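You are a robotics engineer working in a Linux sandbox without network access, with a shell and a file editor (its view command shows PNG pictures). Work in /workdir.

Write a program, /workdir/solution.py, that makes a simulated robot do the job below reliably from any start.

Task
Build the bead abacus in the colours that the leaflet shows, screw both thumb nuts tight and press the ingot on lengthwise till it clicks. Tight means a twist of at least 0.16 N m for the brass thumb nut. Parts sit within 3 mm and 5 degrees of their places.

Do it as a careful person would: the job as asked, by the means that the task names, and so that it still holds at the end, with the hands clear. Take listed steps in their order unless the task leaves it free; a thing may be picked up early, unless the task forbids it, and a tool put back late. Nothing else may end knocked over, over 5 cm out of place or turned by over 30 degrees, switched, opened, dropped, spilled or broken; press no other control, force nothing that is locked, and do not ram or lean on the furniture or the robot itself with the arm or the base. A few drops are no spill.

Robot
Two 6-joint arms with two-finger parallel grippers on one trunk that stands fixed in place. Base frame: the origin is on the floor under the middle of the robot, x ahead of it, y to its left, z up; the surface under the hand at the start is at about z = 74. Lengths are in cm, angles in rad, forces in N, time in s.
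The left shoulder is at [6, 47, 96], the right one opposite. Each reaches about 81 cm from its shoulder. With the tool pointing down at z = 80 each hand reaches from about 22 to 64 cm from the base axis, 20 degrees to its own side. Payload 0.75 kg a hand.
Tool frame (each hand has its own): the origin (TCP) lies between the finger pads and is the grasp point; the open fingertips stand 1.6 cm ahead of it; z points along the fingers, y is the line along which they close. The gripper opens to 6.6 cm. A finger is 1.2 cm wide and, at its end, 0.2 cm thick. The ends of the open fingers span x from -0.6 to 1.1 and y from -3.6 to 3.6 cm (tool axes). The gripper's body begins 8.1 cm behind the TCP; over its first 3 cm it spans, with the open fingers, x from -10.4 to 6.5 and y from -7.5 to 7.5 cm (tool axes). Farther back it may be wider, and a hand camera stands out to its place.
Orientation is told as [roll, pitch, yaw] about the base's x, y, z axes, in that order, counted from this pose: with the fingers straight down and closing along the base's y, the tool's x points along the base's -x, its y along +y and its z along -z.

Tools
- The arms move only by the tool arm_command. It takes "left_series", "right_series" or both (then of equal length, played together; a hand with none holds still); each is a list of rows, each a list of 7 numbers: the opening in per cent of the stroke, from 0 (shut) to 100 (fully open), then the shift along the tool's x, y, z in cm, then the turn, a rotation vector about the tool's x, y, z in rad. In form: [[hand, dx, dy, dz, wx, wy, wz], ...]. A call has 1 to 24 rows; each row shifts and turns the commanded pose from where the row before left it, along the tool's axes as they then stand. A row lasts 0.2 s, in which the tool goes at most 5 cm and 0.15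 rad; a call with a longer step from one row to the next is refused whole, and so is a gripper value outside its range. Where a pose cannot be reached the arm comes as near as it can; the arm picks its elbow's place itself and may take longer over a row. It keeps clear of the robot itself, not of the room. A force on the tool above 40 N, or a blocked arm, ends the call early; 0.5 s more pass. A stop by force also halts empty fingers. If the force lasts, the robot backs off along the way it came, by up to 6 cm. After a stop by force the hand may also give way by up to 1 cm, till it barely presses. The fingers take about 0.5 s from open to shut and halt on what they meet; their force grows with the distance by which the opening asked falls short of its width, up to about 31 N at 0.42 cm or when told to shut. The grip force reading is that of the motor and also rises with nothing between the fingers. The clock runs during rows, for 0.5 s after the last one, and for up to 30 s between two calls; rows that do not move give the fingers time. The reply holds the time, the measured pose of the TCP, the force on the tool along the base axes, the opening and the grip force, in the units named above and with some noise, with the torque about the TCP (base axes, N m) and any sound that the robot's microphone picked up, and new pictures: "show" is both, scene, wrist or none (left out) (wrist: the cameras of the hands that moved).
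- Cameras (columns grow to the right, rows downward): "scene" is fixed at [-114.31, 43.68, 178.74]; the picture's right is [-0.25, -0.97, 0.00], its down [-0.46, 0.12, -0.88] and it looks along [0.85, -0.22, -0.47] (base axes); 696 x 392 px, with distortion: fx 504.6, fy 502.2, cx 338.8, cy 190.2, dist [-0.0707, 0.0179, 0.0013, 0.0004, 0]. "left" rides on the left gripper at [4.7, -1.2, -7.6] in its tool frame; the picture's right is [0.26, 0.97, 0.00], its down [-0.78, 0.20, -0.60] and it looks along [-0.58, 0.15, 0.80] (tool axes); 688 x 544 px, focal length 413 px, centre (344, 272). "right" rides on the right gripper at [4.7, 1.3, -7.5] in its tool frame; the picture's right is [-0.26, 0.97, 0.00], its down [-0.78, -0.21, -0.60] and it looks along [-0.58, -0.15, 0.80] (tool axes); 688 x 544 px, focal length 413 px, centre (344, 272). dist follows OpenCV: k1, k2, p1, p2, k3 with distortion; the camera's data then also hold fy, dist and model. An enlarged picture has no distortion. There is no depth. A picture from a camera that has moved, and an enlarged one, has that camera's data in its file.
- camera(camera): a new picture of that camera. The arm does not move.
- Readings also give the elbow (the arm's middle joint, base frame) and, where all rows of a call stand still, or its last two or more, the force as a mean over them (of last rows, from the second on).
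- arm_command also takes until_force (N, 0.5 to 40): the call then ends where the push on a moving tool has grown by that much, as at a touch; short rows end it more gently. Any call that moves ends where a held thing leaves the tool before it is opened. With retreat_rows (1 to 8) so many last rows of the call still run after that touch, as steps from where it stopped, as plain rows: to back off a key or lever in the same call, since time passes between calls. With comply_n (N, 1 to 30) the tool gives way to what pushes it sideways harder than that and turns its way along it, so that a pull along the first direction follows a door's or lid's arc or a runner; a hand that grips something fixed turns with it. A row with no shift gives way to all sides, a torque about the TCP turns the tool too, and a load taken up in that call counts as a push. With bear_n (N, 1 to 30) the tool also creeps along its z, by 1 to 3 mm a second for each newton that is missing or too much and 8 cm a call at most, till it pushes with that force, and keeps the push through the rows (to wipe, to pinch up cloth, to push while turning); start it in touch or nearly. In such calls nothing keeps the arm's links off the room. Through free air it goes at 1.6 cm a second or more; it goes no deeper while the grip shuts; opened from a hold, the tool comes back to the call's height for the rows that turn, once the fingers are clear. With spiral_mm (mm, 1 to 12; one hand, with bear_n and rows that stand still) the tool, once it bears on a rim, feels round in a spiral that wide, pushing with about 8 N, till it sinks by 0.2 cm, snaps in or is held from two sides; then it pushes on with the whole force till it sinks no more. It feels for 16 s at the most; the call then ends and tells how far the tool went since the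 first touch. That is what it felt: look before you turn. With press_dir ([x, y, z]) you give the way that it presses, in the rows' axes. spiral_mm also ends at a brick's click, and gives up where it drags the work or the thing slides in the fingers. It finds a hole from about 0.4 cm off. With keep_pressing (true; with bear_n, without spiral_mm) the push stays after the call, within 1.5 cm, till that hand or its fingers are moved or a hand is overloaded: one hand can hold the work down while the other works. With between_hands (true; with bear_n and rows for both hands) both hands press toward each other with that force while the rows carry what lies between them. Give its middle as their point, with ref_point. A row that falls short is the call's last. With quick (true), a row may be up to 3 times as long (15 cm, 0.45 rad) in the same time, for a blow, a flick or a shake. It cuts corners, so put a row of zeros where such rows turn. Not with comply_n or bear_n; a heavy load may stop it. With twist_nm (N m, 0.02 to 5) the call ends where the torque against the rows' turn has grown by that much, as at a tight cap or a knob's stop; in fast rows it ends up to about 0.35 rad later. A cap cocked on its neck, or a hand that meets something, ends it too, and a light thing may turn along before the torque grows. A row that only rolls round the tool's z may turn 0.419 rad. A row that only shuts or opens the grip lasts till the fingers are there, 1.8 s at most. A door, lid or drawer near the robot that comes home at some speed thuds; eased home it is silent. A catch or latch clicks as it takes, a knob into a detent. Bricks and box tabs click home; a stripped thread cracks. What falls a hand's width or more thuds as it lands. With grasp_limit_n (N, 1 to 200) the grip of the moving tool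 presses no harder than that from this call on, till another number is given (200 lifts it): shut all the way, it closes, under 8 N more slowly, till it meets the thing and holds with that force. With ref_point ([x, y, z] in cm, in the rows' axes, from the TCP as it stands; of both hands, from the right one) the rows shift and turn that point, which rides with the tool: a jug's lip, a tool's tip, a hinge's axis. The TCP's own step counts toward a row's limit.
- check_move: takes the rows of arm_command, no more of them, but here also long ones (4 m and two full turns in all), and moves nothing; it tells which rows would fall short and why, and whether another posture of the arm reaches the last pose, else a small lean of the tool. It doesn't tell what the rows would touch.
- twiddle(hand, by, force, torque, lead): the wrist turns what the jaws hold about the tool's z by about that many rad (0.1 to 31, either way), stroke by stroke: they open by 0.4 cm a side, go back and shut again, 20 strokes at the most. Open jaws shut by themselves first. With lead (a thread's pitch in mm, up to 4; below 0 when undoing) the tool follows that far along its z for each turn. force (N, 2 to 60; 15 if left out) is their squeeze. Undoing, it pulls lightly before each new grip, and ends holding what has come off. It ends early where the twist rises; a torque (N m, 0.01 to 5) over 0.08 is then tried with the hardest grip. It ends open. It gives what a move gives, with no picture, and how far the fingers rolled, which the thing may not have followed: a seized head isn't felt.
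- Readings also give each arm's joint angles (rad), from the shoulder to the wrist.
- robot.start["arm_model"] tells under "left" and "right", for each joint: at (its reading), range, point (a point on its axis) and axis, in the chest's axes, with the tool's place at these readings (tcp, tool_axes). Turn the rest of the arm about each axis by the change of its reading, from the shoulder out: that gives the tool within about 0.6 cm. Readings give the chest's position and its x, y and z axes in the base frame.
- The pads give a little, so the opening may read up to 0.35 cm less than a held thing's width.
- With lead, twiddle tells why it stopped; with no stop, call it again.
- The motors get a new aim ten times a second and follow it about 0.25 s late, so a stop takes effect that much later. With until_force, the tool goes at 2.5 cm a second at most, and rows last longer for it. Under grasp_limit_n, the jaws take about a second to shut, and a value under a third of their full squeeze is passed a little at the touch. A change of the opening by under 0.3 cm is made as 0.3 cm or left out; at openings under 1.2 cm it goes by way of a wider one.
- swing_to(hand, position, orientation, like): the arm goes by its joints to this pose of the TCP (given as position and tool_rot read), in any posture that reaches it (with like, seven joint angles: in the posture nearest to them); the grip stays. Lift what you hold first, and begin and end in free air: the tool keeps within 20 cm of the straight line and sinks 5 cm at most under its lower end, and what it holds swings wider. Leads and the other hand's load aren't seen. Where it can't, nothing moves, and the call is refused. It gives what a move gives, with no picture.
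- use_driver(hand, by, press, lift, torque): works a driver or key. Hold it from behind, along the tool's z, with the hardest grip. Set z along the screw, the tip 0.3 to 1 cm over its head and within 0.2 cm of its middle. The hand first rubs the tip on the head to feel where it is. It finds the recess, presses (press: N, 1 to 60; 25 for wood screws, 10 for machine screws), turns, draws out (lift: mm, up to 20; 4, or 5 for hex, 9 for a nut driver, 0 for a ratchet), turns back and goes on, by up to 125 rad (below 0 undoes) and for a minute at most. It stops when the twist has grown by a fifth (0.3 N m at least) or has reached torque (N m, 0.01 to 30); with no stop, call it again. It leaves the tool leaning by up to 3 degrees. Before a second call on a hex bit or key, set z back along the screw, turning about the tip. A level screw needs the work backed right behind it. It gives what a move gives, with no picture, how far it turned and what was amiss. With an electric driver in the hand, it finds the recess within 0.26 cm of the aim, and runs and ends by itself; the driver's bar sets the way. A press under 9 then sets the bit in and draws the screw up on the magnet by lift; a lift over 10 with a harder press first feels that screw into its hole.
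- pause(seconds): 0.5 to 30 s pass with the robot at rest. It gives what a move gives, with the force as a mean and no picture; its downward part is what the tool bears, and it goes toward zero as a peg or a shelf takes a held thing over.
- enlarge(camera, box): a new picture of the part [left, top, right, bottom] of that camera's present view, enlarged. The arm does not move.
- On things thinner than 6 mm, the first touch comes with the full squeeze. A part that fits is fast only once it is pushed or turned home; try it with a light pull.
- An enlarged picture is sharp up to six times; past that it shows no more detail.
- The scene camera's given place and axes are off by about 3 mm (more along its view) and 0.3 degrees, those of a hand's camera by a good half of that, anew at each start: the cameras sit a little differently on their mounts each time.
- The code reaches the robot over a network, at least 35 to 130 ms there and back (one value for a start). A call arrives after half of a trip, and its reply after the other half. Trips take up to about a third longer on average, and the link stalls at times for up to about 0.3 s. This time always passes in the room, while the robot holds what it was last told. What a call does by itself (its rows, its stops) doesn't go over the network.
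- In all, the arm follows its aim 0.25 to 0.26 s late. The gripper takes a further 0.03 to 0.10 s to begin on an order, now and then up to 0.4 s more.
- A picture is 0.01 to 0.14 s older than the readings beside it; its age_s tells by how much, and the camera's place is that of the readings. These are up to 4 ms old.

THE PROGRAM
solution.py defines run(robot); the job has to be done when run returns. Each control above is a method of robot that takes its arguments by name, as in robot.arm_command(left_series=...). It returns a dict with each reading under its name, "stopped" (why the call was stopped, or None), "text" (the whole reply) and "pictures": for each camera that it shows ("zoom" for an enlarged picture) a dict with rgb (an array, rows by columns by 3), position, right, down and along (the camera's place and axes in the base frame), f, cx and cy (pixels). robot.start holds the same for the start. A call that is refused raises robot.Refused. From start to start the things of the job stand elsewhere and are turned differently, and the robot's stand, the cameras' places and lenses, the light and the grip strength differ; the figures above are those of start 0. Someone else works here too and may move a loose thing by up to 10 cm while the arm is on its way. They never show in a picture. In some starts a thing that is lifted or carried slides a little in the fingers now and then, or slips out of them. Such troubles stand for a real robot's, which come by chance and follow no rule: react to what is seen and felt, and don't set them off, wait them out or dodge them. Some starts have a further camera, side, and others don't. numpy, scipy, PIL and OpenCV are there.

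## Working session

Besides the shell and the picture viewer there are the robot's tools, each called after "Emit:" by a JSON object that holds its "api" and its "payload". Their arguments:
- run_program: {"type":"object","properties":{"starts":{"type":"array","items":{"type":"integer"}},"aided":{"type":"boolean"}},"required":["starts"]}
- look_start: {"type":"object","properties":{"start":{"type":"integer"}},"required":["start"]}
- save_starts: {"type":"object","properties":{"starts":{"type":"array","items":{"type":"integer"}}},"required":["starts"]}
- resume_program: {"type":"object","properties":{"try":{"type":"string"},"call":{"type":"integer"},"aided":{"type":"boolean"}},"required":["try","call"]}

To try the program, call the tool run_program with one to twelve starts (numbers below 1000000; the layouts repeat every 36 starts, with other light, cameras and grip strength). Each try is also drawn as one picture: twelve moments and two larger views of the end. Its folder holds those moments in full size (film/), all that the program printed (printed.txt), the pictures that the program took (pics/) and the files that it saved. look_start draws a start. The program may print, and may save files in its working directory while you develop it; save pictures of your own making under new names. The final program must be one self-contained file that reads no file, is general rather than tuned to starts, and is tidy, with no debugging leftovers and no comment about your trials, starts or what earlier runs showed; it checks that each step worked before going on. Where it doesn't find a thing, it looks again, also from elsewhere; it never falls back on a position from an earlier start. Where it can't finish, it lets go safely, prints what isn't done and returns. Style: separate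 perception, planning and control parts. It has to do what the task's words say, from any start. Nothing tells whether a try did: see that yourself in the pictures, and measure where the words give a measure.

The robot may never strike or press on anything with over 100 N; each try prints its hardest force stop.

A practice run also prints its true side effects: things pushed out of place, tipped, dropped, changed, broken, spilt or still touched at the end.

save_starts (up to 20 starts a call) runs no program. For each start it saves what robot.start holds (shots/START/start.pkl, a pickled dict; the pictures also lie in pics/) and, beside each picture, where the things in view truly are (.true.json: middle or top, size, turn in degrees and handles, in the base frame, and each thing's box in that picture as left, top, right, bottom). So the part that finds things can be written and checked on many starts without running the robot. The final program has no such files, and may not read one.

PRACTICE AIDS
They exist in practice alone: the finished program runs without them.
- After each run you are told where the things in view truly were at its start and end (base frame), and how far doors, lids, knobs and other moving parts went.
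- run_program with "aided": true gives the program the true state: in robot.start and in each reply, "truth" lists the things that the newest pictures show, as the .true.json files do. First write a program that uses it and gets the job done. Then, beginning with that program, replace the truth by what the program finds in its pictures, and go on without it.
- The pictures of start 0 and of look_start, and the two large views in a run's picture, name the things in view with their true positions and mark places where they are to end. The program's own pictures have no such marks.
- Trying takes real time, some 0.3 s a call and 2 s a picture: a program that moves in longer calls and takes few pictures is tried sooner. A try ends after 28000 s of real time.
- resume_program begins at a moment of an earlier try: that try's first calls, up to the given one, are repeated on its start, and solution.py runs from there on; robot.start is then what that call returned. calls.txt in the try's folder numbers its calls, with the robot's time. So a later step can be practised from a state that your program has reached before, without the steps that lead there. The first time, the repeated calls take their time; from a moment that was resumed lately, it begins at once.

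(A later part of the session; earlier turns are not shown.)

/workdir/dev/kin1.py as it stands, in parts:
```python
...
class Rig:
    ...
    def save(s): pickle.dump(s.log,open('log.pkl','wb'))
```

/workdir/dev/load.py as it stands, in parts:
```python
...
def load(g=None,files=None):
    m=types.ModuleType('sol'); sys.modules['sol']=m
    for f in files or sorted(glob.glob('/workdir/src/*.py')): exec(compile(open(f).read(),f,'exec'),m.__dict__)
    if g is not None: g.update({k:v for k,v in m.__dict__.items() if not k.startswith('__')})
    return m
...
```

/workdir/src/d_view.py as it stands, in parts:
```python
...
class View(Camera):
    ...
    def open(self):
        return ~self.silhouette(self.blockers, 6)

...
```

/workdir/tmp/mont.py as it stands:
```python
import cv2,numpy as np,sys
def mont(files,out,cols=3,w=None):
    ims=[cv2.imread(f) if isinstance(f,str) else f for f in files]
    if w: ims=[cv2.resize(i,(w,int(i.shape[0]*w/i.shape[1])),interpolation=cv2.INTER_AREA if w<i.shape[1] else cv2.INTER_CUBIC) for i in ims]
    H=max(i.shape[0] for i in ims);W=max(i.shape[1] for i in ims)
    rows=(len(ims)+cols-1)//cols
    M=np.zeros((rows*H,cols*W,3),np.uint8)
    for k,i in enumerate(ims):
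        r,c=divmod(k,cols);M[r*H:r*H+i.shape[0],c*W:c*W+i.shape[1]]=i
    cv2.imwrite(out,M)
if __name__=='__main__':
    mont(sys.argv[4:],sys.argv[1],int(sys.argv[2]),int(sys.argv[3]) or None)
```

```bash
cd /workdir; cat dev/build.py dev/stub.py dev/stopat.py; ls dev tmp | head -150; cat src/c_shapes.py
```

```text
"""python3 dev/build.py            -> final self-contained solution.py
python3 dev/build.py dev [replay_dir upto]  -> logging stub round a snapshot of the source"""
import sys,glob,time,os
src='\n\n'.join(open(f).read() for f in sorted(glob.glob('/workdir/src/*.py')))
compile(src,'solution.py','exec')
if len(sys.argv)==1: open('/workdir/solution.py','w').write(src); print('final',src.count('\n'),'lines'); sys.exit()
name='/workdir/snap/%s.py'%time.strftime('%d_%H%M%S'); open(name,'w').write(src)
skip=int(os.environ.get('SKIP',0))
args=', %r, %d'%('/workdir/'+sys.argv[2],int(sys.argv[3])) if len(sys.argv)>3 else ''
open('/workdir/solution.py','w').write(f'''import os
os.environ['OMP_NUM_THREADS']=os.environ['OPENBLAS_NUM_THREADS']='1'
import sys; sys.path.insert(0,'/workdir/dev')
from load import load
from tap import Tap
import tracer,traceback
def run(robot):
    S=load(files=[{name!r}]); tap=Tap(robot{args}); out=open('trace.txt','w'); tracer.install(S,tap,out)
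    init=S.Job.__init__
    def skipping(j,r): init(j,r); j.steps_done={skip}
    S.Job.__init__=skipping
    if {os.environ.get('PATCH','')!r}: exec(open('/workdir/'+{os.environ.get('PATCH','')!r}).read(),dict(S=S,tap=tap,out=out))
    try: S.run(tap)
    except BaseException: traceback.print_exc(file=out); out.flush(); print('CRASH')
''')
print(name)
import os
os.environ['OMP_NUM_THREADS']=os.environ['OPENBLAS_NUM_THREADS']='1'
import sys; sys.path.insert(0,'/workdir/dev')
from load import load
from tap import Tap
import tracer,traceback
def run(robot):
    S=load(); tap=Tap(robot); out=open('trace.txt','w'); tracer.install(S,tap,out)
    try: S.run(tap)
    except Exception: traceback.print_exc(file=out); out.flush(); print('CRASH')
"""dev: replay a logged try with its own snapshot up to call n and hand back the live objects"""
import sys,re; sys.path.insert(0,'/workdir/dev')
from load import *; from tap import *
def replay(d,upto,hook=None):
    txt=open(d+'/solution.py').read(); snap=re.search(r"files=\['(.*?)'",txt).group(1); S=load(files=[snap]); tap=Tap(None,d,upto,log=False); jobs=[]
    skip=int(re.search(r'steps_done=(\d+)',txt).group(1)); init=S.Job.__init__
    def skipping(j,r): init(j,r); j.steps_done=skip; jobs.append(j)
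    S.Job.__init__=skipping
    m=re.search(r"if '(tmp/.*?)'",txt)
    if m: exec(open('/workdir/'+m.group(1)).read(),dict(S=S,tap=tap,out=open('/dev/null','w')))
    if hook: hook(S,tap)
    try: S.run(tap)
    except End as e: print(e)
    return S,tap,jobs[0]
def freeze(sc): return dict({k:v for k,v in sc.__dict__.items() if k not in('foot','parts','mounted')},foot=sc.foot.pose,parts=[(p.kind,p.pose) for p in sc.parts],mounted=[(p.kind,p.pose) for p in sc.mounted])
def thaw(S,d):
    sc=S.Scene.__new__(S.Scene); sc.__dict__.update(d); sc.foot=S.Part('foot',d['foot']); sc.mounted=[S.Part(*p) for p in d['mounted']]; sc.parts=[S.Part(*p) for p in d['parts']]; return sc
dev:
__pycache__
bench.py
build.py
data11.py
data15.py
ed.py
fake.py
kin0.py
kin1.py
lint.py
load.py
replay.py
rig0.py
rig2.py
stopat.py
stub.py
tap.py
tracer.py
vis0.py
watch.sh

tmp:
007_right.png
__pycache__
a.txt
a1.py
a2.py
a3.py
a4.py
a5.py
a6.py
a7.py
a8.py
a9.py
b.txt
b1.py
b2.py
c1.py
c2.py
c3.py
c4.py
cal.pkl
cal15.pkl
col1.py
d1.py
d2.py
d3.py
dry
e1.py
end_026.png
endfilm.py
endfilm_026.png
endview.py
f7.png
f7.py
isl.npy
l7.png
l7.py
l8.py
l9.py
lay.py
leaf2.pkl
leaf_cases.pkl
m.png
m1.png
m2.png
m39.png
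m71.png
med.pkl
mont.py
n1.py
n2.py
noway.pkl
o.png
o1.txt
o2.txt
obs15.pkl
p.png
p1.txt
p2.txt
p3.py
patch1.py
phys1.py
phys2.py
plan1.py
pull.pkl
r1.py
r2.py
rep.log
sc15.pkl
sheet.npy
t1.py
t2.py
t3.py
t4.py
u1.py
u2.py
u3.pkl
u3.py
u4.py
u5.py
u6.py
u7.py
u8.py
v.png
v1.py
v10.py
v11.py
v12.py
v2.py
v3.py
v4.py
v5.py
v6.py
v7.py
v8.py
v9.py
w1.py
w2.py
w3.py
w4.py
watch.txt
y1.py
y2.py
z_right.png
# ---------------------------------------------------------------- the kit's shapes
# Every part has its origin in the middle of its underside and its length along x.


class Solid:
    """A convex body, given by its corners."""

    def __init__(self, corners):
        self.corners = np.asarray(corners, float)
        planes = ConvexHull(self.corners).equations
        self.planes = planes[np.unique(planes.round(3), axis=0, return_index=True)[1]]

    def hides(self, eye, points, margin=0.0):
        """Whether the body, grown by `margin`, lies between the eye and each point."""
        normal = self.planes[:, :3]
        outside = normal @ eye + self.planes[:, 3] - margin
        rate = (points - eye) @ normal.T
        with np.errstate(divide="ignore", invalid="ignore"):
            cut = -outside / rate
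        enter = np.where(rate < 0, cut, 0).max(1)
        leave = np.where(rate >= 0, cut, 1).min(1)
        return np.maximum(enter, 0) < np.minimum(leave, 0.995)


@dataclass
class Shape:
    """Convex bodies, and closed lines on upward faces (holes, rims) that show as edges."""
    solids: list
    rims: list = field(default_factory=list)


def circle(radius, z, x=0.0, count=24):
    angle = np.arange(count) * 2 * np.pi / count
    return np.stack([x + radius * np.cos(angle), radius * np.sin(angle), np.full(count, z)], 1)


def turned(profile, x=0.0, count=24):
    return Solid(np.vstack([circle(radius, z, x, count) for radius, z in profile]))


def rectangle(length, width, z):
    return np.array([[i * length / 2, j * width / 2, z]
                     for i, j in ((1, 1), (-1, 1), (-1, -1), (1, -1))])


def bar_shape(length, width, height, holes):
    top = rectangle(length, width, height)
    return Shape([Solid(np.vstack([rectangle(length, width, 0), top]))],
                 [circle(radius, height, x) for x, radius in holes])


RODS = (-4.4, 0.0, 4.4)
POSTS = (-8.3, 8.3)
PIN_TOP = {-8.3: 17.4, -4.4: 16.4, 0.0: 17.4, 4.4: 16.4, 8.3: 17.4}
FOOT_SIZE = (20.5, 7.5, 2.4)
BEAM_SEAT, RAIL_SEAT, RAIL_TOP = 10.6, 15.2, 16.6
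FULL_OPENING = 6.6

COLOURS = ("red", "green", "white", "yellow")
BARS = ("beam", "rail")
ROUND = (*COLOURS, "nut")
SMALL = (*ROUND, "ingot")
FASTENED = ("nut", "ingot")
SIZE = {"nut": (2.3, 2.3, 2.2), "ingot": (4.0, 2.6, 2.4), "foot": FOOT_SIZE,
        "beam": (19.6, 2.7, 1.2), "rail": (20.5, 3.0, 1.4),
        **{colour: (2.8, 2.8, 1.6) for colour in COLOURS}}


def corner_of(kind):
    return 1.1 if kind in SMALL else 0.0


def bead_shape():
    side = [(0.85, 0.0), (1.24, 0.18), (1.39, 0.45)]
    return Shape([turned(side + [(radius, 1.6 - z) for radius, z in side], count=32)],
                 [circle(0.35, 1.45)])


def nut_shape():
    return Shape([turned([(1.15, 0.0), (1.15, 1.25), (0.87, 1.7), (0.5, 2.07), (0.05, 2.2)])])


def ingot_shape():
    rim = circle(1.0, 0.0, count=32)
    rim = rim * [1.96, 1.31, 0] + (1.61 + 0.57 * rim[:, :1] ** 2) * UP
    return Shape([Solid(np.vstack([rim, circle(1.05, 1.1)])), turned([(0.93, 0.0), (1.05, 1.1)])])


def foot_shape():
    solids = [Solid(np.vstack([rectangle(*FOOT_SIZE[:2], 0), rectangle(*FOOT_SIZE)]))]
    for x, top in PIN_TOP.items():
        root = RAIL_SEAT if x in POSTS else FOOT_SIZE[2]
        solids.append(turned([(0.29, root), (0.29, top - 0.25), (0.16, top)], x, 16))
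    for x in POSTS:
        solids += [turned([(1.05, FOOT_SIZE[2]), (1.05, BEAM_SEAT)], x),
                   turned([(0.645, BEAM_SEAT), (0.645, RAIL_SEAT - 0.15), (0.52, RAIL_SEAT)], x)]
    return Shape(solids)


SHAPES = {"nut": nut_shape(), "ingot": ingot_shape(), "foot": foot_shape(),
          "beam": bar_shape(*SIZE["beam"], [(x, 0.36) for x in RODS] + [(x, 0.7) for x in POSTS]),
          "rail": bar_shape(*SIZE["rail"], [(x, 0.36) for x in RODS + POSTS]),
          **dict.fromkeys(COLOURS, bead_shape())}


# The leaflet's origin is in the middle of its lower front edge; it leans back along y.
SHEET_SIZE = (42.1, 30.4)
SHEET = pose(R=about(0, rad(60.4)))
SHEET_CORNERS = apply(SHEET, rectangle(*SHEET_SIZE, 0) + [0, SHEET_SIZE[1] / 2, 0])
SHEET_SHAPE = Shape([Solid([*SHEET_CORNERS, [0, 10, 13]])])
LEAFLET = Solid([*SHEET_CORNERS, [-21, 21, 0], [21, 21, 0]])


def finger_shape(opening):
    """Both fingers in the tool frame."""
    corners = np.array([[0.85, -0.015, 1.53], [-0.15, -0.015, 1.53], [0.756, 0.195, 1.755],
                        [-2.707, 0.696, -5.5], [-2.707, 2.5, -5.5],
                        [2.236, 3.291, -5.5], [2.236, 0.5, -5.5]]) + [0, opening / 2, 0]
    return Shape([Solid(corners), Solid(corners * [1, -1, 1])])
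```

```bash
cd /workdir; cat > tmp/mont2.py <<'EOF'
import sys,json
import numpy as np
from PIL import Image, ImageDraw
out=sys.argv[1]; files=sys.argv[2:]
W,H=688,544
n=len(files); cols=min(3,n)
M=Image.new('RGB',(W*cols,H*((n+cols-1)//cols)))
for i,f in enumerate(files):
    im=Image.open(f).convert('RGB').resize((W,H)); j=json.load(open(f.replace('.png','.json')))
    ImageDraw.Draw(im).text((5,5),f+' '+str(j['position'])+' '+str(j['along']),fill=(255,255,0))
    M.paste(im,((i%cols)*W,(i//cols)*H))
M.save(out)
EOF
d=runs/027_start7004/pics; python3 tmp/mont2.py tmp/m.png $d/480_left.png $d/522_left.png $d/564_left.png $d/607_left.png $d/460_left.png $d/473_left.png; sed -n '400,440p' runs/027_start7004/calls.txt | awk '{printf "%s:%s:%s ", $1,$2,substr($4,1,3)}'
```

```text
400:652.8:cam 401:654.5:arm 402:655.9:arm 403:656.0:cam 404:657.0:arm 405:658.0:arm 406:659.8:arm 407:659.9:cam 408:661.3:arm 409:662.5:arm 410:664.7:arm 411:668.8:arm 412:672.0:arm 413:672.0:cam 414:673.8:arm 415:675.4:arm 416:676.5:arm 417:676.6:cam 418:679.0:arm 419:682.8:arm 420:682.9:cam 421:684.9:arm 422:686.5:arm 423:686.6:cam 424:688.5:arm 425:688.5:cam 426:689.9:arm 427:690.7:arm 428:691.9:arm 429:693.7:arm 430:695.2:arm 431:699.1:arm 432:699.1:cam 433:700.8:arm 434:702.4:arm 435:703.8:arm 436:705.0:arm 437:706.1:arm 438:707.8:arm 439:709.7:arm 440:713.5:arm 
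```

View /workdir/tmp/m.png

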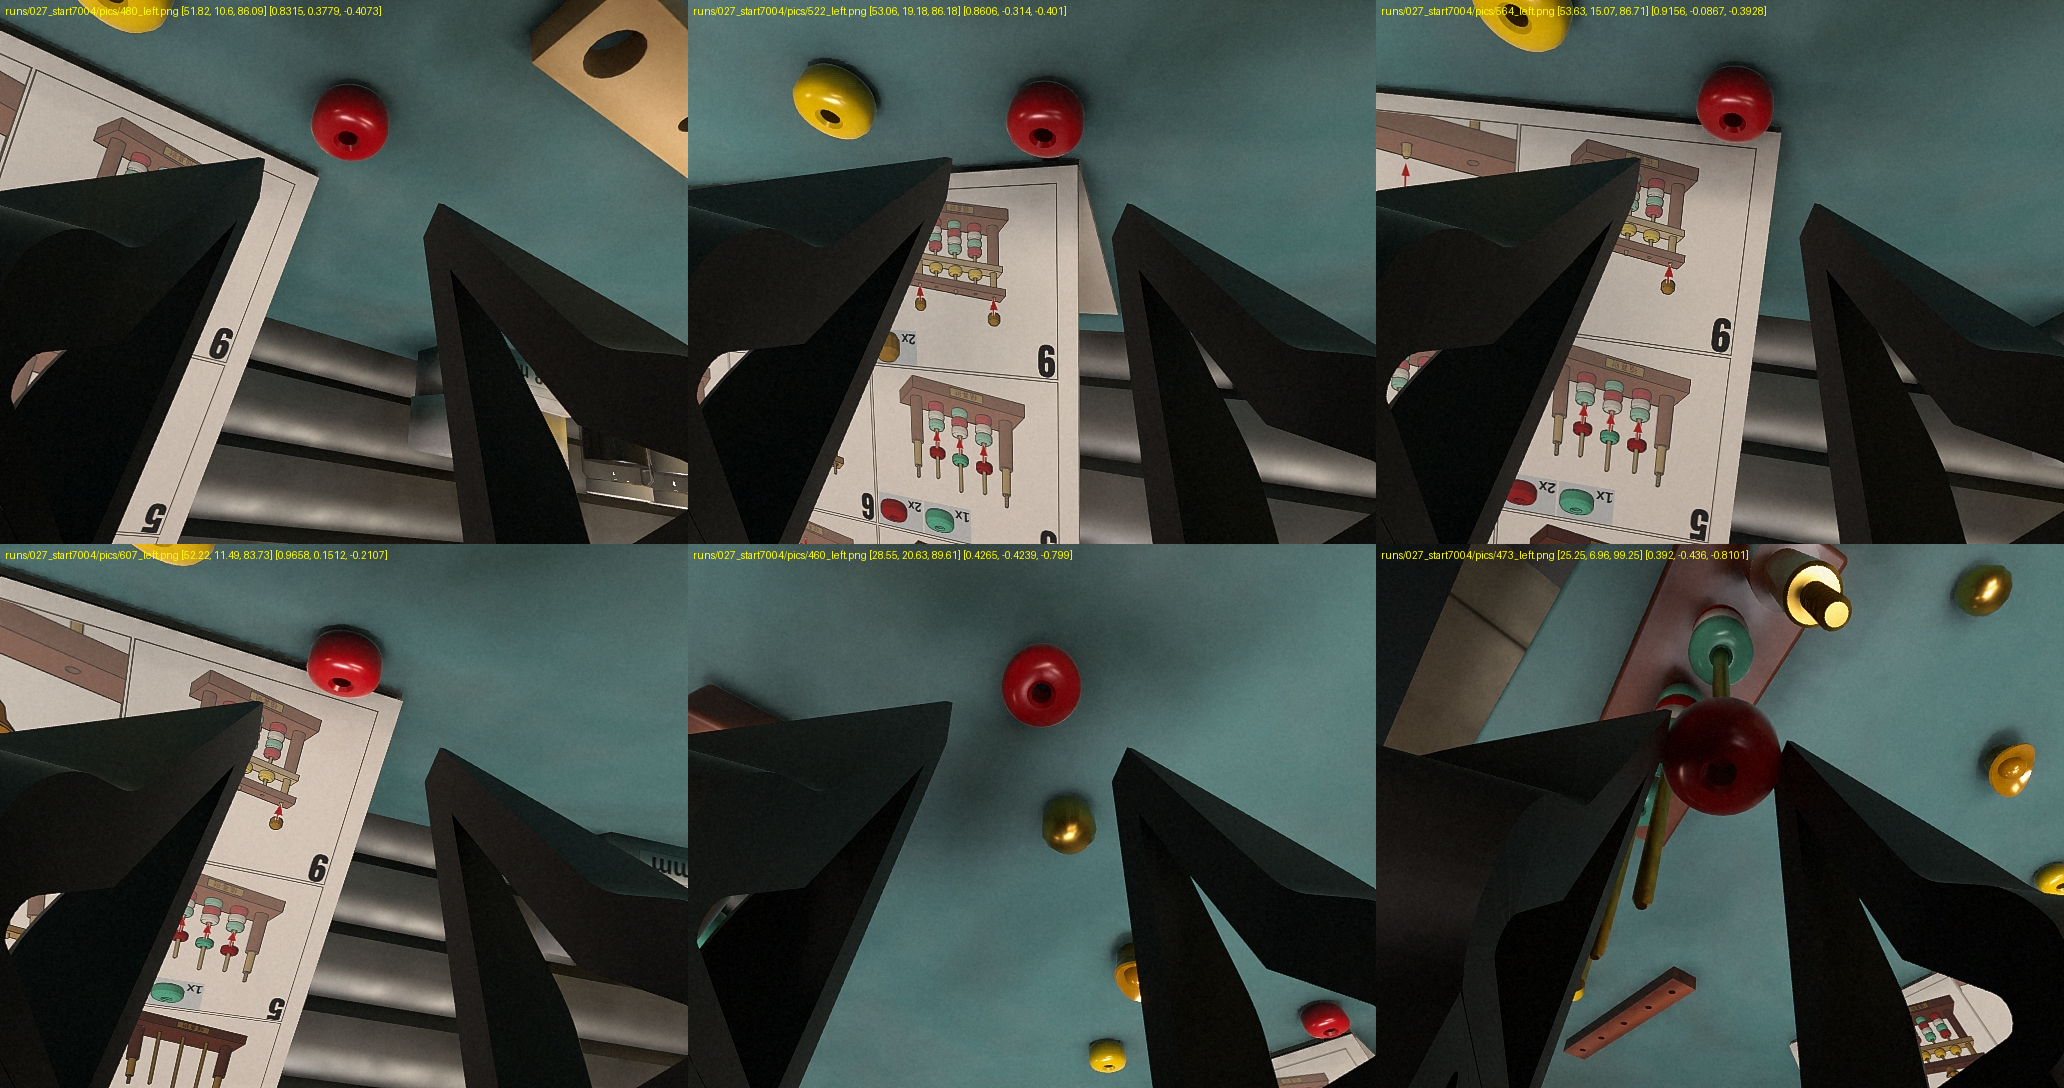

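Emit:
{"api": "save_starts", "payload": {"starts": [7004,3019,5002,8013,9022]}}

```text
shots/7004: start.pkl, pics/000_scene.true.json, pics/000_right.true.json, pics/000_left.true.json, pics/000_side.true.json
shots/3019: start.pkl, pics/000_scene.true.json, pics/000_right.true.json, pics/000_left.true.json, pics/000_side.true.json
shots/5002: start.pkl, pics/000_scene.true.json, pics/000_right.true.json, pics/000_left.true.json, pics/000_side.true.json
shots/8013: start.pkl, pics/000_scene.true.json, pics/000_right.true.json, pics/000_left.true.json, pics/000_side.true.json
shots/9022: start.pkl, pics/000_scene.true.json, pics/000_right.true.json, pics/000_left.true.json
```

```bash
cd /workdir; nproc; free -g | head -2; df -h . | tail -1; cat dev/tap.py dev/tracer.py dev/load.py; ls runs/025_start128 | head -20; grep -n -A28 'pick' runs/025_start128/trace.txt | sed -n 1,45p | cut -c1-230
```

```text
2
               total        used        free      shared  buff/cache   available
Mem:               3           0           3           0           0           3
/dev/vda        252G   11G   72G  13% /
"""dev only: logs every call; can replay a logged try first"""
import pickle,cv2,os,numpy as np,time
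class Refused(Exception): pass
def read(d):
    L=[]
    with open(d+'/log.pkl','rb') as f:
        try:
            while True: L.append(pickle.load(f))
        except (EOFError,pickle.UnpicklingError): pass
    return L
def fill(r):
    r=dict(r); r['pictures']={c:dict(p,rgb=cv2.imread(p['file'])[...,::-1].copy()) for c,p in r['pictures'].items()}; return r
class End(BaseException): pass
class Tap:
    def __init__(s,robot,replay=None,upto=10**9,log=True):
        s.robot=robot; s.n=0; s.Refused=robot.Refused if robot else Refused; s.old=read(replay)[:upto+1] if replay else []; s.f=open('log.pkl','wb') if log else None; s.last=None; s.diverged=None
        s.start=s._do('start',{})
    def _do(s,name,k):
        if s.n<len(s.old):
            e=s.old[s.n]
            if e[0]!=name: raise End(f'replay diverged at {s.n}: {e[0]} vs {name}')
            r=e[2] if isinstance(e[2],str) else fill(e[2])
        elif s.robot is None: raise End('log ended')
        else:
            try: r=s.robot.start if name=='start' else getattr(s.robot,name)(**k)
            except s.Refused as x: r=str(x)
            d=r
            if not isinstance(r,str):
                d=dict(r); d['pictures']={}
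                for c,p in r['pictures'].items():
                    fn=os.path.abspath(f'im{s.n:04d}_{c}.png'); cv2.imwrite(fn,p['rgb'][...,::-1],[cv2.IMWRITE_PNG_COMPRESSION,1]); d['pictures'][c]={**{a:b for a,b in p.items() if a!='rgb'},'file':fn}
            e=(name,k,d)
        if s.f: pickle.dump(e,s.f); s.f.flush()
        s.n+=1; s.last=r
        if isinstance(r,str): raise s.Refused(r)
        return r
    def __getattr__(s,name): return lambda **k:s._do(name,k)
"""dev only: logs what the program measures and decides"""
import numpy as np,time,traceback
def install(S,tap,out):
    def say(*a): print('%4d %6.1f'%(tap.n,state['t']()),*a,file=out,flush=True)
    def tm():
        return state['last']
    state={'t':tm,'last':0.,'fit':None,'nfit':0,'cum':0}
    def clock():
        r=tap.last
        if isinstance(r,dict) and 'time_s' in r:
            state['last']=r['time_s']
            if r is not state.get('r') and any(w in r['text'] for w in ('short','could not','near as','itself')): print('%4d %6.1f NOTE'%(tap.n,r['time_s']),r['text'][:200].replace('\n',' / '),file=out)
            state['r']=r
    def v(a,n=2): return '['+' '.join('%.*f'%(n,x) for x in np.ravel(a))+']'
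    def delta(T,E): return v(T[:3,3]-E[:3,3])+v(np.degrees(S.rotation_vector(T[:3,:3]@E[:3,:3].T)),1)
    def wrap(owner,name,after=None,before=None):
        f=getattr(owner,name)
        def g(*a,**k):
            clock(); c=before(*a,**k) if before else None
            try: r=f(*a,**k)
            except S.Setback as e:
                clock()
                if not getattr(e,'told',0) and not isinstance(e,S.Resisted): e.told=1; say('!!!! SETBACK in',name,':',e)
                raise
            clock()
            if after: after(r,c,*a,**k)
            return r
        setattr(owner,name,g)
    def fitted(r,c,view,shape,expected,*a,**k): state['fit']=r; state['nfit']+=1
    wrap(S,'fit_pose',fitted)
    def sp(r,c,*a,**k): state['fit']=r
    wrap(S,'search_pose',sp)
    def fs(): f=state['fit']; n=state['nfit']; state['nfit']=0; return 'sup %.2f n %d%s'%(f.support,f.count,' x%d'%n if n>1 else '')
    def zero(*a,**k): state['nfit']=0
    def truth(name,T,h):
        r=tap.last; l=[t for t in r.get('truth',[]) if name in t['name']] if isinstance(r,dict) else []
        if not l or T is None: return ''
        c=S.apply(T,[0,0,h/2]); t=min(l,key=lambda t:np.linalg.norm(c-t['centre']))
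        return '' if np.linalg.norm(c-t['centre'])>3 else ' -true'+v(c-t['centre'])+(' tilt %d'%t['tilt'] if t['tilt']>1 else '')
    nm=lambda k:'bead' if k in S.COLOURS else k
    wrap(S,'locate_part',lambda r,c,view,scene,part:say('  part',part.kind,fs(),'NONE' if r is None else delta(r,part.pose),truth(nm(part.kind),r,S.SIZE[part.kind][2])),zero)
    wrap(S,'locate_foot',lambda r,c,view,scene,*a,**k:say('  foot',fs(),'NONE' if r is None else delta(r,scene.foot.pose),truth('foot',r,17.4)),zero)
    wrap(S,'locate_held',lambda r,c,view,tool,part:say('  held',fs(),'NONE' if r is None else v(r[:3,3])+' d'+delta(r,part.pose)+truth(nm(part.kind),tool@r,S.SIZE[part.kind][2])),zero)
    wrap(S,'locate_mounted',lambda r,c,view,scene,foot,slot,**k:say('  mounted',slot.kind,fs(),'NONE' if r is None else delta(r,slot.pose)),zero)
    wrap(S,'locate_nut',lambda r,c,view,e:say('  nut',fs(),'NONE' if r is None else delta(r,e)+' intool'+v((np.linalg.inv(view.blockers[0][1])@r)[:3,3])),zero)
    wrap(S,'stayed_put',lambda r,c,b,a,*x:say('  CAUGHT' if not r else '  MISS loose','rise %.2f'%(a.eye[2]-b.eye[2])))
    def tw0(arm,t,p): state['cum0']=arm.rolled; return arm.pose
    def tw(r,c,arm,t,p): state['cum']+=arm.rolled-state['cum0']; say('  TIGHTEN %.3f'%t,r,'CUM %.2f w %.2f tw %.2f F %.1f z %.2f'%(state['cum'],arm.width,arm.reply[arm.side+'_moment'][2],arm.push,arm.pose[2,3]),'drift',v((S.apply(arm.pose,p)-S.apply(c,p))@arm.pose[:3,:3]))
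    wrap(S.Arm,'twist_up',tw,tw0); wrap(S.Hand,'start_nut',None,lambda *a,**k:state.update(cum=0))
    wrap(S,'read_leaflet',lambda r,c,*a:say('leaflet',[x and ''.join(y[0] for y in x) for x in r]))
    wrap(S.Arm,'aim',lambda r,c,arm,*a,**k:say('  aim off %.2f in %d lean %.1f'%(r,tap.n-c,np.degrees(S.lean_of(arm.pose)))),lambda *a,**k:tap.n)
    wrap(S.Arm,'sink',lambda r,c,arm,d,*a:say('  sink %.2f ->'%d,v(arm.pose[:3,3]-c),'F %.1f'%arm.push),lambda arm,*a:arm.pose[:3,3])
    wrap(S.Arm,'press',lambda r,c,arm,f,over:say('  press F %.1f'%arm.push,v(arm.pose[:2,3]-over),'z %.2f'%arm.pose[2,3],arm.sounds[-20:]))
    wrap(S.Arm,'roll',lambda r,c,arm,angle,**k:(state.update(cum=state['cum']+(angle if arm.opening==0 else 0)),say('  roll %.3f at %.3f tw %.2f F %.1f w %.2f'%(angle,arm.rolled,arm.reply[arm.side+'_moment'][2],arm.push,arm.width),v(arm.pose[:3,3]))))
    wrap(S.Arm,'grip',lambda r,c,arm,o:o==0 and say('  grip w %.2f'%arm.width))
    wrap(S.Hand,'settle',lambda r,c,h,tool,point,**k:say('  settle in %d'%(tap.n-c),v(S.apply(h.arm.pose,point)-S.apply(tool,point))),lambda *a,**k:tap.n)
    wrap(S.Hand,'travel',lambda r,c,h,tool:say('  travel',v(tool[:3,3],0),'err',v(h.arm.pose[:3,3]-tool[:3,3],1),'%.1fs'%(state['last']-c)),lambda *a:state['last'])
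    wrap(S.Hand,'perform',None,lambda h,t:say('TASK',h.arm.side,t.part.kind,v(t.part.xy,1),'tilt %.0f'%np.degrees(S.lean_of(t.tool)),'cost %.1f'%t.cost,'slot '+v(t.slot.pose[[0,2],3],1) if t.slot else 'to '+v(t.goal[:2,3],0)))
    wrap(S.Hand,'thread',lambda r,c,h,slot,foot:say('  thread','MISS' if r is None else 'depth %.2f'%(S.tip_of(slot)-h.height_in(r))))
    for n in ('refasten','pick','set_down','fit','finish','slide_down','snap','screw','take_nut'):
        if hasattr(S.Hand,n): wrap(S.Hand,n)
    wrap(S.Job,'survey',lambda r,c,j:say('SURVEY rounds',j.rounds,'foot',v(j.scene.foot.xy,1),'%.0f'%np.degrees(S.yaw_of(j.scene.foot.pose)),dict(S.Counter(p.kind for p in j.scene.parts)),'mounted',len(j.scene.mounted)))
    wrap(S.Job,'inspect',lambda r,c,j,slots:say('SEEN',len(r),'of',len(slots),'seated',sum(S.is_seated(*i) for i in r.items())))
    wrap(S.Job,'calibrate',lambda r,c,j,shots:say('CAL',j.calibrated,*[v(np.degrees(a.offsets),1)+v((np.linalg.inv(a.told_mount)@a.mount)[:3,3]) for a in j.arms]))
    wrap(S.Job,'attempt')
    return say
import glob,types,sys,pickle,numpy as np
np.set_printoptions(precision=2,suppress=True,linewidth=170)
def source(): return '\n\n'.join(open(f).read() for f in sorted(glob.glob('/workdir/src/*.py')))
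def load(g=None,files=None):
    m=types.ModuleType('sol'); sys.modules['sol']=m
    for f in files or sorted(glob.glob('/workdir/src/*.py')): exec(compile(open(f).read(),f,'exec'),m.__dict__)
    if g is not None: g.update({k:v for k,v in m.__dict__.items() if not k.startswith('__')})
    return m
sys.path.insert(0,'/workdir/tmp')
from mont import mont
import cv2
def overlay(S,view,items,gamma=.65,crop=None,scale=1,text=''):
    im=(255*(np.clip(view.rgb,0,255)/255)**gamma).astype(np.uint8)[...,::-1].copy(); o=np.zeros(2)
    if crop is not None:
        c,r=crop; M=np.array([[scale,0,r*scale-c[0]*scale],[0,scale,r*scale-c[1]*scale]],float); im=cv2.warpAffine(im,M,(int(2*r*scale),int(2*r*scale)),flags=cv2.INTER_CUBIC); o=M[:,2]
    elif scale!=1: im=cv2.warpAffine(im,np.array([[scale,0,0],[0,scale,0.]]),tuple((view.size*scale).astype(int)))
    for it in items:
        P,N=S.visible_edges(view,it[0],it[1],it[2] if len(it)>2 else ())
        if not len(P): continue
        uv=view.project(P); m,c=S.find_edges(view,uv,N,1.)
        for p,ok in zip(uv*scale+o,(abs(m)<1.3)&(c>.03)): cv2.circle(im,tuple(np.round(p*8).astype(int)),6,(255,80,0) if ok else (255,0,255),-1,cv2.LINE_AA,3)
    cv2.putText(im,text,(3,14),0,.5,(255,255,255),1); return im
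def shapefit(S,make,x0,cases,sig=None,iters=6,sp0=3):
    """cases: (view,T,freedom,blockers,args); alternates pose fits with shape steps (joint GN via Schur)"""
    x=np.array(x0,float); x0=x.copy(); Ts=[c[1] for c in cases]; sig=np.full(len(x),.2) if sig is None else np.array(sig)
    for it in range(iters):
        H=np.diag(1/sig**2); g=-(x-x0)/sig**2; sp=max(1,sp0*.6**it); sup=[]
        for i,(v,T0,fr,bl,args) in enumerate(cases):
            sh=make(*args,*x); f=S.fit_pose(v,sh,T0,fr,start=Ts[i],blockers=bl,spread=sp); T=Ts[i]=f.pose; sup.append(f.support)
            P,N=S.visible_edges(v,sh,T,bl); uv=v.project(P); m,c=S.find_edges(v,uv,N,sp); w=.3*c**2/(c**2+.04**2)/(1+(m/sp)**2)**2
            def verts(s): return np.vstack([q.corners for q in s.solids]+list(s.rims))
            V=S.apply(T,verts(sh)); segs=[]; o=0
            for r in [q.corners for q in sh.solids]:
                h=cv2.convexHull(v.project(V[o:o+len(r)]).astype(np.float32),returnPoints=False).ravel()+o; segs+=list(zip(h,np.roll(h,-1))); o+=len(r)
            for r in sh.rims: h=np.arange(len(r))+o; segs+=list(zip(h,np.roll(h,-1))); o+=len(r)
            a,b=np.array(segs).T; D=V[b]-V[a]; t=np.clip(((P[:,None]-V[a])*D).sum(-1)/((D*D).sum(-1)+1e-12),0,1); k=np.linalg.norm(V[a]+t[...,None]*D-P[:,None],axis=-1).argmin(1); t=t[np.arange(len(P)),k][:,None]; a,b=a[k],b[k]
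            Js=[]
            for j in range(len(x)):
                y=x.copy(); y[j]+=1e-3; dV=S.apply(T,verts(make(*args,*y)))-V; Js.append(((v.project(P+dV[a]*(1-t)+dV[b]*t)-uv)*N).sum(1)/1e-3)
            arm=P-T[:3,3]; Jp=np.stack([((v.project(P+1e-4*mo)-uv)*N).sum(1)/1e-4 for mo in [np.broadcast_to(e,arm.shape) for e in np.eye(3)]+[np.cross(e,arm) for e in np.eye(3)]],1); Js=np.stack(Js,1)
            st=1/np.maximum(fr,1e-4)**2; dr=np.r_[T[:3,3]-T0[:3,3],S.rotation_vector(T[:3,:3]@T0[:3,:3].T)]
            A=(Jp.T*w)@Jp+np.diag(st); B=(Jp.T*w)@Js; gp=(Jp.T*w)@m-st*dr
            H+=(Js.T*w)@Js-B.T@np.linalg.solve(A,B); g+=(Js.T*w)@m-B.T@np.linalg.solve(A,gp)
        x+=np.linalg.solve(H,g)
    print('shape',np.round(x,3).tolist(),'sd',np.round(np.sqrt(np.diag(np.linalg.inv(H))),3).tolist(),'support %.2f'%np.mean(sup)); return x,Ts
MOUNT={'left':([4.712,-1.226,-7.635],[-.5438,-.4184,1.264]),'right':([4.701,1.2635,-7.494],[-.4482,-.5825,1.7589])}
def draw_scene(S,sc,views=None,scale=1.5):
    P=S.Plan; im=np.full(P.XY.shape[:2]+(3,),60,np.uint8); im[sc.to_edge>0]=(130,120,80)
    if views:
        pts=np.dstack([P.XY,np.full(P.XY.shape[:2],sc.table+.9)]); acc=0; n=0
        for v in views:
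            px=v.project(pts); ok=(v.inside(px)&(v.sample(np.uint8(v.open),px)>0))*(v.eye[2]-sc.table)**4/np.linalg.norm(pts-v.eye,axis=-1)**4; acc=acc+v.sample(v.rgb,px)*ok[...,None]; n=n+ok
        im=(acc/(n[...,None]+1e-9)).astype(np.uint8)[...,::-1].copy(); im[sc.to_edge==0]//=2
    for h,c in ((3.,(255,0,255)),(14.,(0,0,255))): im[sc.to_clutter[h]==0]=c
    im=cv2.resize(im[::-1,::-1],None,fx=scale,fy=scale); H,W=P.XY.shape[:2]
    px=lambda p:np.round(np.stack([W-.5-(p[...,1]+72)/P.CELL,H-.5-(p[...,0]-10)/P.CELL],-1)*scale).astype(np.int32)
    for p in sc.parts+[sc.foot]:
        cv2.polylines(im,[px(S.apply(p.pose,S.rectangle(*S.SIZE[p.kind])))],True,(255,255,255),1); cv2.putText(im,p.kind[:2],tuple(int(a) for a in px(p.xy)+[7,-5]),0,.4,(0,255,255))
    cv2.polylines(im,[px(S.apply(sc.leaflet,S.SHEET_CORNERS))],True,(0,255,0),1); return im
calls.txt
film
film.png
im0000_left.png
im0000_right.png
im0000_scene.png
im0000_side.png
im0004_left.png
im0006_left.png
im0008_left.png
im0011_left.png
im0013_left.png
im0015_left.png
im0018_right.png
im0020_right.png
im0022_right.png
im0025_right.png
im0027_right.png
im0029_right.png
im0032_left.png
```

```bash
cd /workdir; cat src/d_view.py; sed -n 60,173p src/e_finding.py
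```

```text
# ---------------------------------------------------------------- perception: pictures


def camera_frame(picture):
    left, _, right = np.linalg.svd(np.stack([picture[k] for k in ("right", "down", "along")], 1))
    return pose(picture["position"], left @ right)


class Camera:
    """The lens that took a picture, set in a given pose."""

    def __init__(self, picture, frame, blockers=()):
        self.focal = picture["f"]
        self.centre = np.array([picture["cx"], picture["cy"]]) - 0.5
        self.size = np.array(picture["rgb"].shape[1::-1])
        self.frame = frame
        self.blockers = list(blockers)      # (shape, pose) of what stands in the way

    @property
    def eye(self):
        return self.frame[:3, 3]

    def project(self, points):
        local = (points - self.eye) @ self.frame[:3, :3]
        return local[..., :2] / np.maximum(local[..., 2:], 0.5) * self.focal + self.centre

    def inside(self, pixels, border=1):
        return ((pixels >= border) & (pixels < self.size - 1 - border)).all(-1)

    def hidden(self, points, bodies, margin=0.1):
        result = np.zeros(len(points), bool)
        for shape, T in bodies:
            back = inv(T)
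            eye, local = apply(back, self.eye), apply(back, points)
            for solid in shape.solids:
                result |= solid.hides(eye, local, margin)
        return result

    def silhouette(self, bodies, grow=0):
        """The pixels that these bodies take up, grown or shrunk by so many."""
        mask = np.zeros(self.size[::-1], np.uint8)
        for shape, T in bodies:
            for solid in shape.solids:
                corners = self.project(apply(T, solid.corners)).round().astype(np.int32)
                cv2.fillConvexPoly(mask, cv2.convexHull(corners), 1)
        change = cv2.dilate if grow > 0 else cv2.erode
        return change(mask, np.ones((2 * abs(grow) + 1,) * 2, np.uint8)) > 0


class View(Camera):
    """A picture with the pose of the camera that took it."""

    def __init__(self, picture, frame, blockers=()):
        super().__init__(picture, frame, blockers)
        self.rgb = cv2.GaussianBlur(picture["rgb"].astype(np.float32), (0, 0), 0.8)

    def sample(self, image, pixels):
        """Image values at a two-dimensional array of pixel positions."""
        return cv2.remap(image, pixels.astype(np.float32), None, cv2.INTER_LINEAR,
                         borderMode=cv2.BORDER_REPLICATE)

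    @cached_property
    def open(self):
        return ~self.silhouette(self.blockers, 6)

    @cached_property
    def tint(self):
        """Log red over green, blue over green, and green, less those of the table nearby."""
        red, green, blue = np.moveaxis(np.log(self.rgb + 4), -1, 0)
        colour = np.dstack([red - green, blue - green, green])
        coarse, usable = np.ascontiguousarray(colour[4::8, 4::8]), self.open[4::8, 4::8]
        teal = usable & (coarse[..., 0] < -0.1) & (coarse[..., 2] > 3.3)
        table = np.median(coarse[teal], 0) if teal.sum() > 30 else np.float32([-0.24, -0.05, 4.7])
        for blur, tolerance in ((8, [0.15, 0.1, 0.6]), (3, [0.1, 0.07, 0.3])):
            weight = (usable & (np.abs(coarse - table) < tolerance).all(-1)).astype(np.float32)
            table = ((cv2.GaussianBlur(coarse * weight[..., None], (0, 0), blur) + 0.02 * table)
                     / (cv2.GaussianBlur(weight, (0, 0), blur)[..., None] + 0.02))
        return (colour - cv2.resize(table, tuple(self.size))).astype(np.float16)

    @cached_property
    def bare(self):
        """The pixels that show nothing but table, in light or in shadow."""
        tint = np.maximum(self.tint, [-np.inf, -np.inf, 0]).astype(np.float32)
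        return norm(tint / np.float32([0.12, 0.1, 0.27]), axis=-1) < 1.15


def trace(view, corners, spacing):
    """Evenly spaced points on a closed line, with the line's normals in the picture."""
    pixels = view.project(corners)
    step = np.roll(pixels, -1, 0) - pixels
    length = norm(step, axis=1) + 1e-9
    reach = np.append(0, np.cumsum(length))
    count = int(np.clip(reach[-1] / spacing, 12, 400))
    along = (np.arange(count) + 0.5) * reach[-1] / count
    k = np.searchsorted(reach, along) - 1
    share = (along - reach[k]) / length[k]
    depth = np.maximum((corners - view.eye) @ view.frame[:3, 2], 0.5)
    share = share * depth[k] / (share * depth[k] + (1 - share) * np.roll(depth, -1)[k])
    points = corners[k] + share[:, None] * (np.roll(corners, -1, 0) - corners)[k]
    return points, (step[:, ::-1] * [1, -1] / length[:, None])[k]


def visible_edges(view, shape, T, blockers=(), spacing=4):
    """Points on the edges of a shape that the view should show, and their normals."""
    lines = [(apply(T, rim), None) for rim in shape.rims]
    for solid in shape.solids:
        corners = apply(T, solid.corners)
        hull = cv2.convexHull(view.project(corners).astype(np.float32), returnPoints=False)
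        lines.append((corners[hull.ravel()], solid))
    traces = [trace(view, corners, spacing) for corners, _ in lines]
    points, normals = (np.vstack(column) for column in zip(*traces))
    owner = np.concatenate([[i] * len(t[0]) for i, t in enumerate(traces)])
    keep = view.inside(view.project(points), 4)
    points, normals, owner = points[keep], normals[keep], owner[keep]
    hidden = view.hidden(points, view.blockers + list(blockers))
    back = inv(T)
    eye, local = apply(back, view.eye), apply(back, points)
    for i, (_, solid) in enumerate(lines):
        if solid is not None and len(shape.solids) > 1:
            hidden |= (owner != i) & solid.hides(eye, local)
    return points[~hidden], normals[~hidden]


def find_edges(view, pixels, normals, spread):
    """Along each normal: how far off the likeliest edge lies, and its contrast."""
    offsets = np.arange(-np.ceil(2.5 * spread) - 1.5, np.ceil(2.5 * spread) + 1.6, 0.5)
    places = pixels[:, None] + normals[:, None] * offsets[:, None]
    side = normals[:, None, ::-1] * [1, -1]
    profile = sum(view.sample(view.rgb, places + shift * side) for shift in (-1.5, 0, 1.5)) / 3
    step = profile[:, 2:] - profile[:, :-2]
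    step -= 0.5 * step.mean(-1, keepdims=True)
    contrast = norm(step, axis=-1) / (profile.mean((1, 2))[:, None] + 25)
    before, peak, after = contrast[:, :-2], contrast[:, 1:-1], contrast[:, 2:]
    offsets = offsets[2:-2]
    peak = peak * ((peak >= before) & (peak >= after))
    best = (np.sqrt(peak) * np.exp(-0.25 * (offsets / spread) ** 2)).argmax(1)
    before, peak, after = (a[np.arange(len(best)), best] for a in (before, peak, after))
    bend = np.minimum(before - 2 * peak + after, -1e-6)
    return offsets[best] + np.clip(0.25 * (before - after) / bend, -0.25, 0.25), peak


@dataclass
class Fit:
    pose: np.ndarray
    support: float = 0.0        # share of the expected edges that were found in place
    count: int = 0              # how many edge points were in view


def fit_pose(view, shape, expected, freedom, start=None, blockers=(), spread=5.0, axes=np.eye(3)):
    """Moves a shape till its edges lie on those of the picture.

    `freedom` gives the likely error of `expected`: three shifts and three turns, along `axes`.
    """
    T = expected if start is None else start
    axes = np.kron(np.eye(2), axes)
    stiffness = axes / np.maximum(freedom, 1e-4) ** 2 @ axes.T
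    for spread in np.append(np.geomspace(max(spread, 1.2), 1.2, 5), [1.0, 1.0]):
        points, normals = visible_edges(view, shape, T, blockers)
        if len(points) < 10:
            return Fit(T)
        pixels = view.project(points)
        miss, contrast = find_edges(view, pixels, normals, spread)
        arm = points - T[:3, 3]
        motions = [np.broadcast_to(axis, arm.shape) for axis in np.eye(3)]
        motions += [np.cross(axis, arm) for axis in np.eye(3)]
        slope = np.stack([((view.project(points + 1e-4 * motion) - pixels) * normals).sum(1) / 1e-4
                          for motion in motions], 1)
        drift = np.append(T[:3, 3] - expected[:3, 3],
                          rotation_vector(T[:3, :3] @ expected[:3, :3].T))
        trust = 0.3 * contrast**2 / (contrast**2 + 0.04**2)
        step = np.zeros(6)
        for _ in range(4):
            weight = trust / (1 + ((miss - slope @ step) / spread) ** 2) ** 2
            step = np.linalg.solve((slope.T * weight) @ slope + stiffness,
                                   (slope.T * weight) @ miss - stiffness @ drift)
        T = pose(T[:3, 3] + step[:3], rotation(step[3:]) @ T[:3, :3])
    found = (np.abs(miss - slope @ step) < 1.3) & (contrast > 0.03)
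    return Fit(T, found.mean(), len(found))

class Plan:
    """Views laid over one another on one level, as if seen from straight above."""
    CELL = 0.3
    XY = np.stack(np.meshgrid(np.arange(10, 88, CELL), np.arange(-72, 72, CELL), indexing="ij"), -1)

    def __init__(self, views, z, tall=()):
        points = np.dstack([self.XY, np.full(self.XY.shape[:2], z)])
        seen, bare = np.zeros((2, *self.XY.shape[:2]))
        for view in views:
            pixels = view.project(points)
            steep = norm(self.XY - view.eye[:2], axis=-1) < 1.4 * (view.eye[2] - z)
            unhidden = np.uint8(view.open & ~view.silhouette(tall, 3))
            shown = steep & view.inside(pixels) & (view.sample(unhidden, pixels) > 0)
            seen += shown
            bare += shown * view.sample(np.float32(view.bare), pixels)
        self.bare = bare > 0.3 * seen
        self.covered = (seen > 0) & ~self.bare

    @classmethod
    def cell(cls, xy):
        index = np.rint((np.asarray(xy) - cls.XY[0, 0]) / cls.CELL).astype(int)
        return tuple(np.moveaxis(np.clip(index, 0, np.subtract(cls.XY.shape[:2], 1)), -1, 0))

    @classmethod
    def distance_to(cls, cells):
        return cv2.distanceTransform(np.uint8(~cells), cv2.DIST_L2, 5) * cls.CELL

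    def search(self, size, yaws, least, corner=0.0):
        """Places (x, y, yaw) where that outline is covered with bare table round it, best first."""
        steps = np.arange(-(reach := int((norm(size[:2]) / 2 + 1.5) / self.CELL)), reach + 1)
        patch = np.stack(np.meshgrid(steps, steps, indexing="ij"), -1) * self.CELL
        evidence = np.float32(self.covered) - self.bare
        best, best_yaw = np.full((2, *evidence.shape), -2.0)
        for yaw in yaws:
            gap = outline_gap(patch, upright(0, 0, 0, yaw), size, corner)
            inner, band = gap < -0.3, (gap > 0.6) & (gap < 1.3)
            score = cv2.filter2D(evidence, -1, inner / inner.sum() - band / band.sum(),
                                 borderType=cv2.BORDER_CONSTANT)
            score = cv2.GaussianBlur(score, (0, 0), 0.8)
            best_yaw[score > best] = yaw
            best = np.maximum(best, score)
        places = []
        while best.max() > least and len(places) < 40:
            peak = np.unravel_index(best.argmax(), best.shape)
            places.append((*self.XY[peak], best_yaw[peak]))
            taken = upright(*self.XY[peak], 0, best_yaw[peak])
            best[outline_gap(self.XY, taken, size, corner) < 0.9] = -2
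        return places


def spot_small_parts(view, table):
    """The beads, nuts and ingots that one view shows."""
    parts = []
    for x, y, _ in Plan([view], table + 0.9).search((2.4, 2.4), [0.0], 1.1, corner=1.2):
        kind = material([view], (SHAPES["nut"], upright(x, y, table - 0.2)))
        if kind in SMALL:
            yaws = np.arange(4) * np.pi / 4 if kind == "ingot" else [0.0]
            fits = [fit_pose(view, SHAPES[kind], upright(x, y, table, yaw),
                             on_table(0.5, 0.5 * (kind == "ingot")), spread=3) for yaw in yaws]
            fit = max(fits, key=lambda fit: fit.support)
            if fit.support > 0.55:
                parts.append(Part(kind, fit.pose))
    return parts


def camera_mount(pictures, told_mount):
    """The camera's true place on the gripper, from where it sees the open fingers."""
    freedom = np.array([0.1, 0.1, 0.15, 0.003, 0.003, 0.003])
    fits = [fit_pose(View(picture, told_mount), finger_shape(FULL_OPENING), np.eye(4), freedom,
                     spread=14) for picture in pictures]
    good = np.array([fit.pose for fit in fits if fit.support > max(f.support for f in fits) - 0.05])
    turn = np.median(rotation_vector(good[:, :3, :3]), 0)
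    return inv(pose(np.median(good[:, :3, 3], 0), rotation(turn))) @ told_mount


def calibrate(shots, table):
    """Joint offsets for which all the pictures agree on where the small parts lie.

    A shot is (arm model, camera mount, joint readings, view). Returns the offsets by arm
    model, or None if the pictures have too little in common.
    """
    models = list(dict.fromkeys(shot[0] for shot in shots))
    seen = [(i, part) for i, shot in enumerate(shots) for part in spot_small_parts(shot[3], table)]
    if len(seen) < 20:
        return None
    source, kinds = np.array([i for i, _ in seen]), np.array([part.kind for _, part in seen])
    rays = np.array([apply(inv(shots[i][3].frame), part.middle) for i, part in seen])
    levels = np.array([part.middle[2] for _, part in seen])
    first, second = np.nonzero((kinds[:, None] == kinds) & (source[:, None] < source))
    noise = np.hypot(*norm(rays, axis=1)[[first, second]]) / 250
    likely = np.tile(rad([1.0, 1.0, 1.0, 2.5, 1.0, 2.5]), len(models))

    def gaps(offsets):
        by_model = dict(zip(models, offsets.reshape(-1, 6)))
        frames = np.array([model.forward(q + by_model[model]) @ mount
                           for model, mount, q, _ in shots])[source]
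        ways = np.einsum("nij,nj->ni", frames[:, :3, :3], rays)
        spots = frames[:, :2, 3] + ways[:, :2] * ((levels - frames[:, 2, 3]) / ways[:, 2])[:, None]
        return spots[first] - spots[second]

    offsets = np.zeros(len(likely))
    for scale in np.geomspace(3.0, 0.4, 16):
        miss = gaps(offsets)
        slope = np.stack([(gaps(offsets + step) - miss).ravel() / 1e-5
                          for step in 1e-5 * np.eye(len(offsets))], 1)
        match = np.exp(-0.5 * (miss**2).sum(1) / scale**2)
        weight = np.repeat(match / (noise**2 + (scale - 0.4) ** 2) / 3, 2)
        offsets -= np.linalg.solve((slope.T * weight) @ slope + np.diag(likely**-2),
                                   (slope.T * weight) @ miss.ravel() + offsets / likely**2)
    matched = np.concatenate([source[first[match > 0.3]], source[second[match > 0.3]]])
    if min(sum(shots[i][0] is model for i in matched) for model in models) < 25:
        return None
    return dict(zip(models, offsets.reshape(-1, 6)))
```

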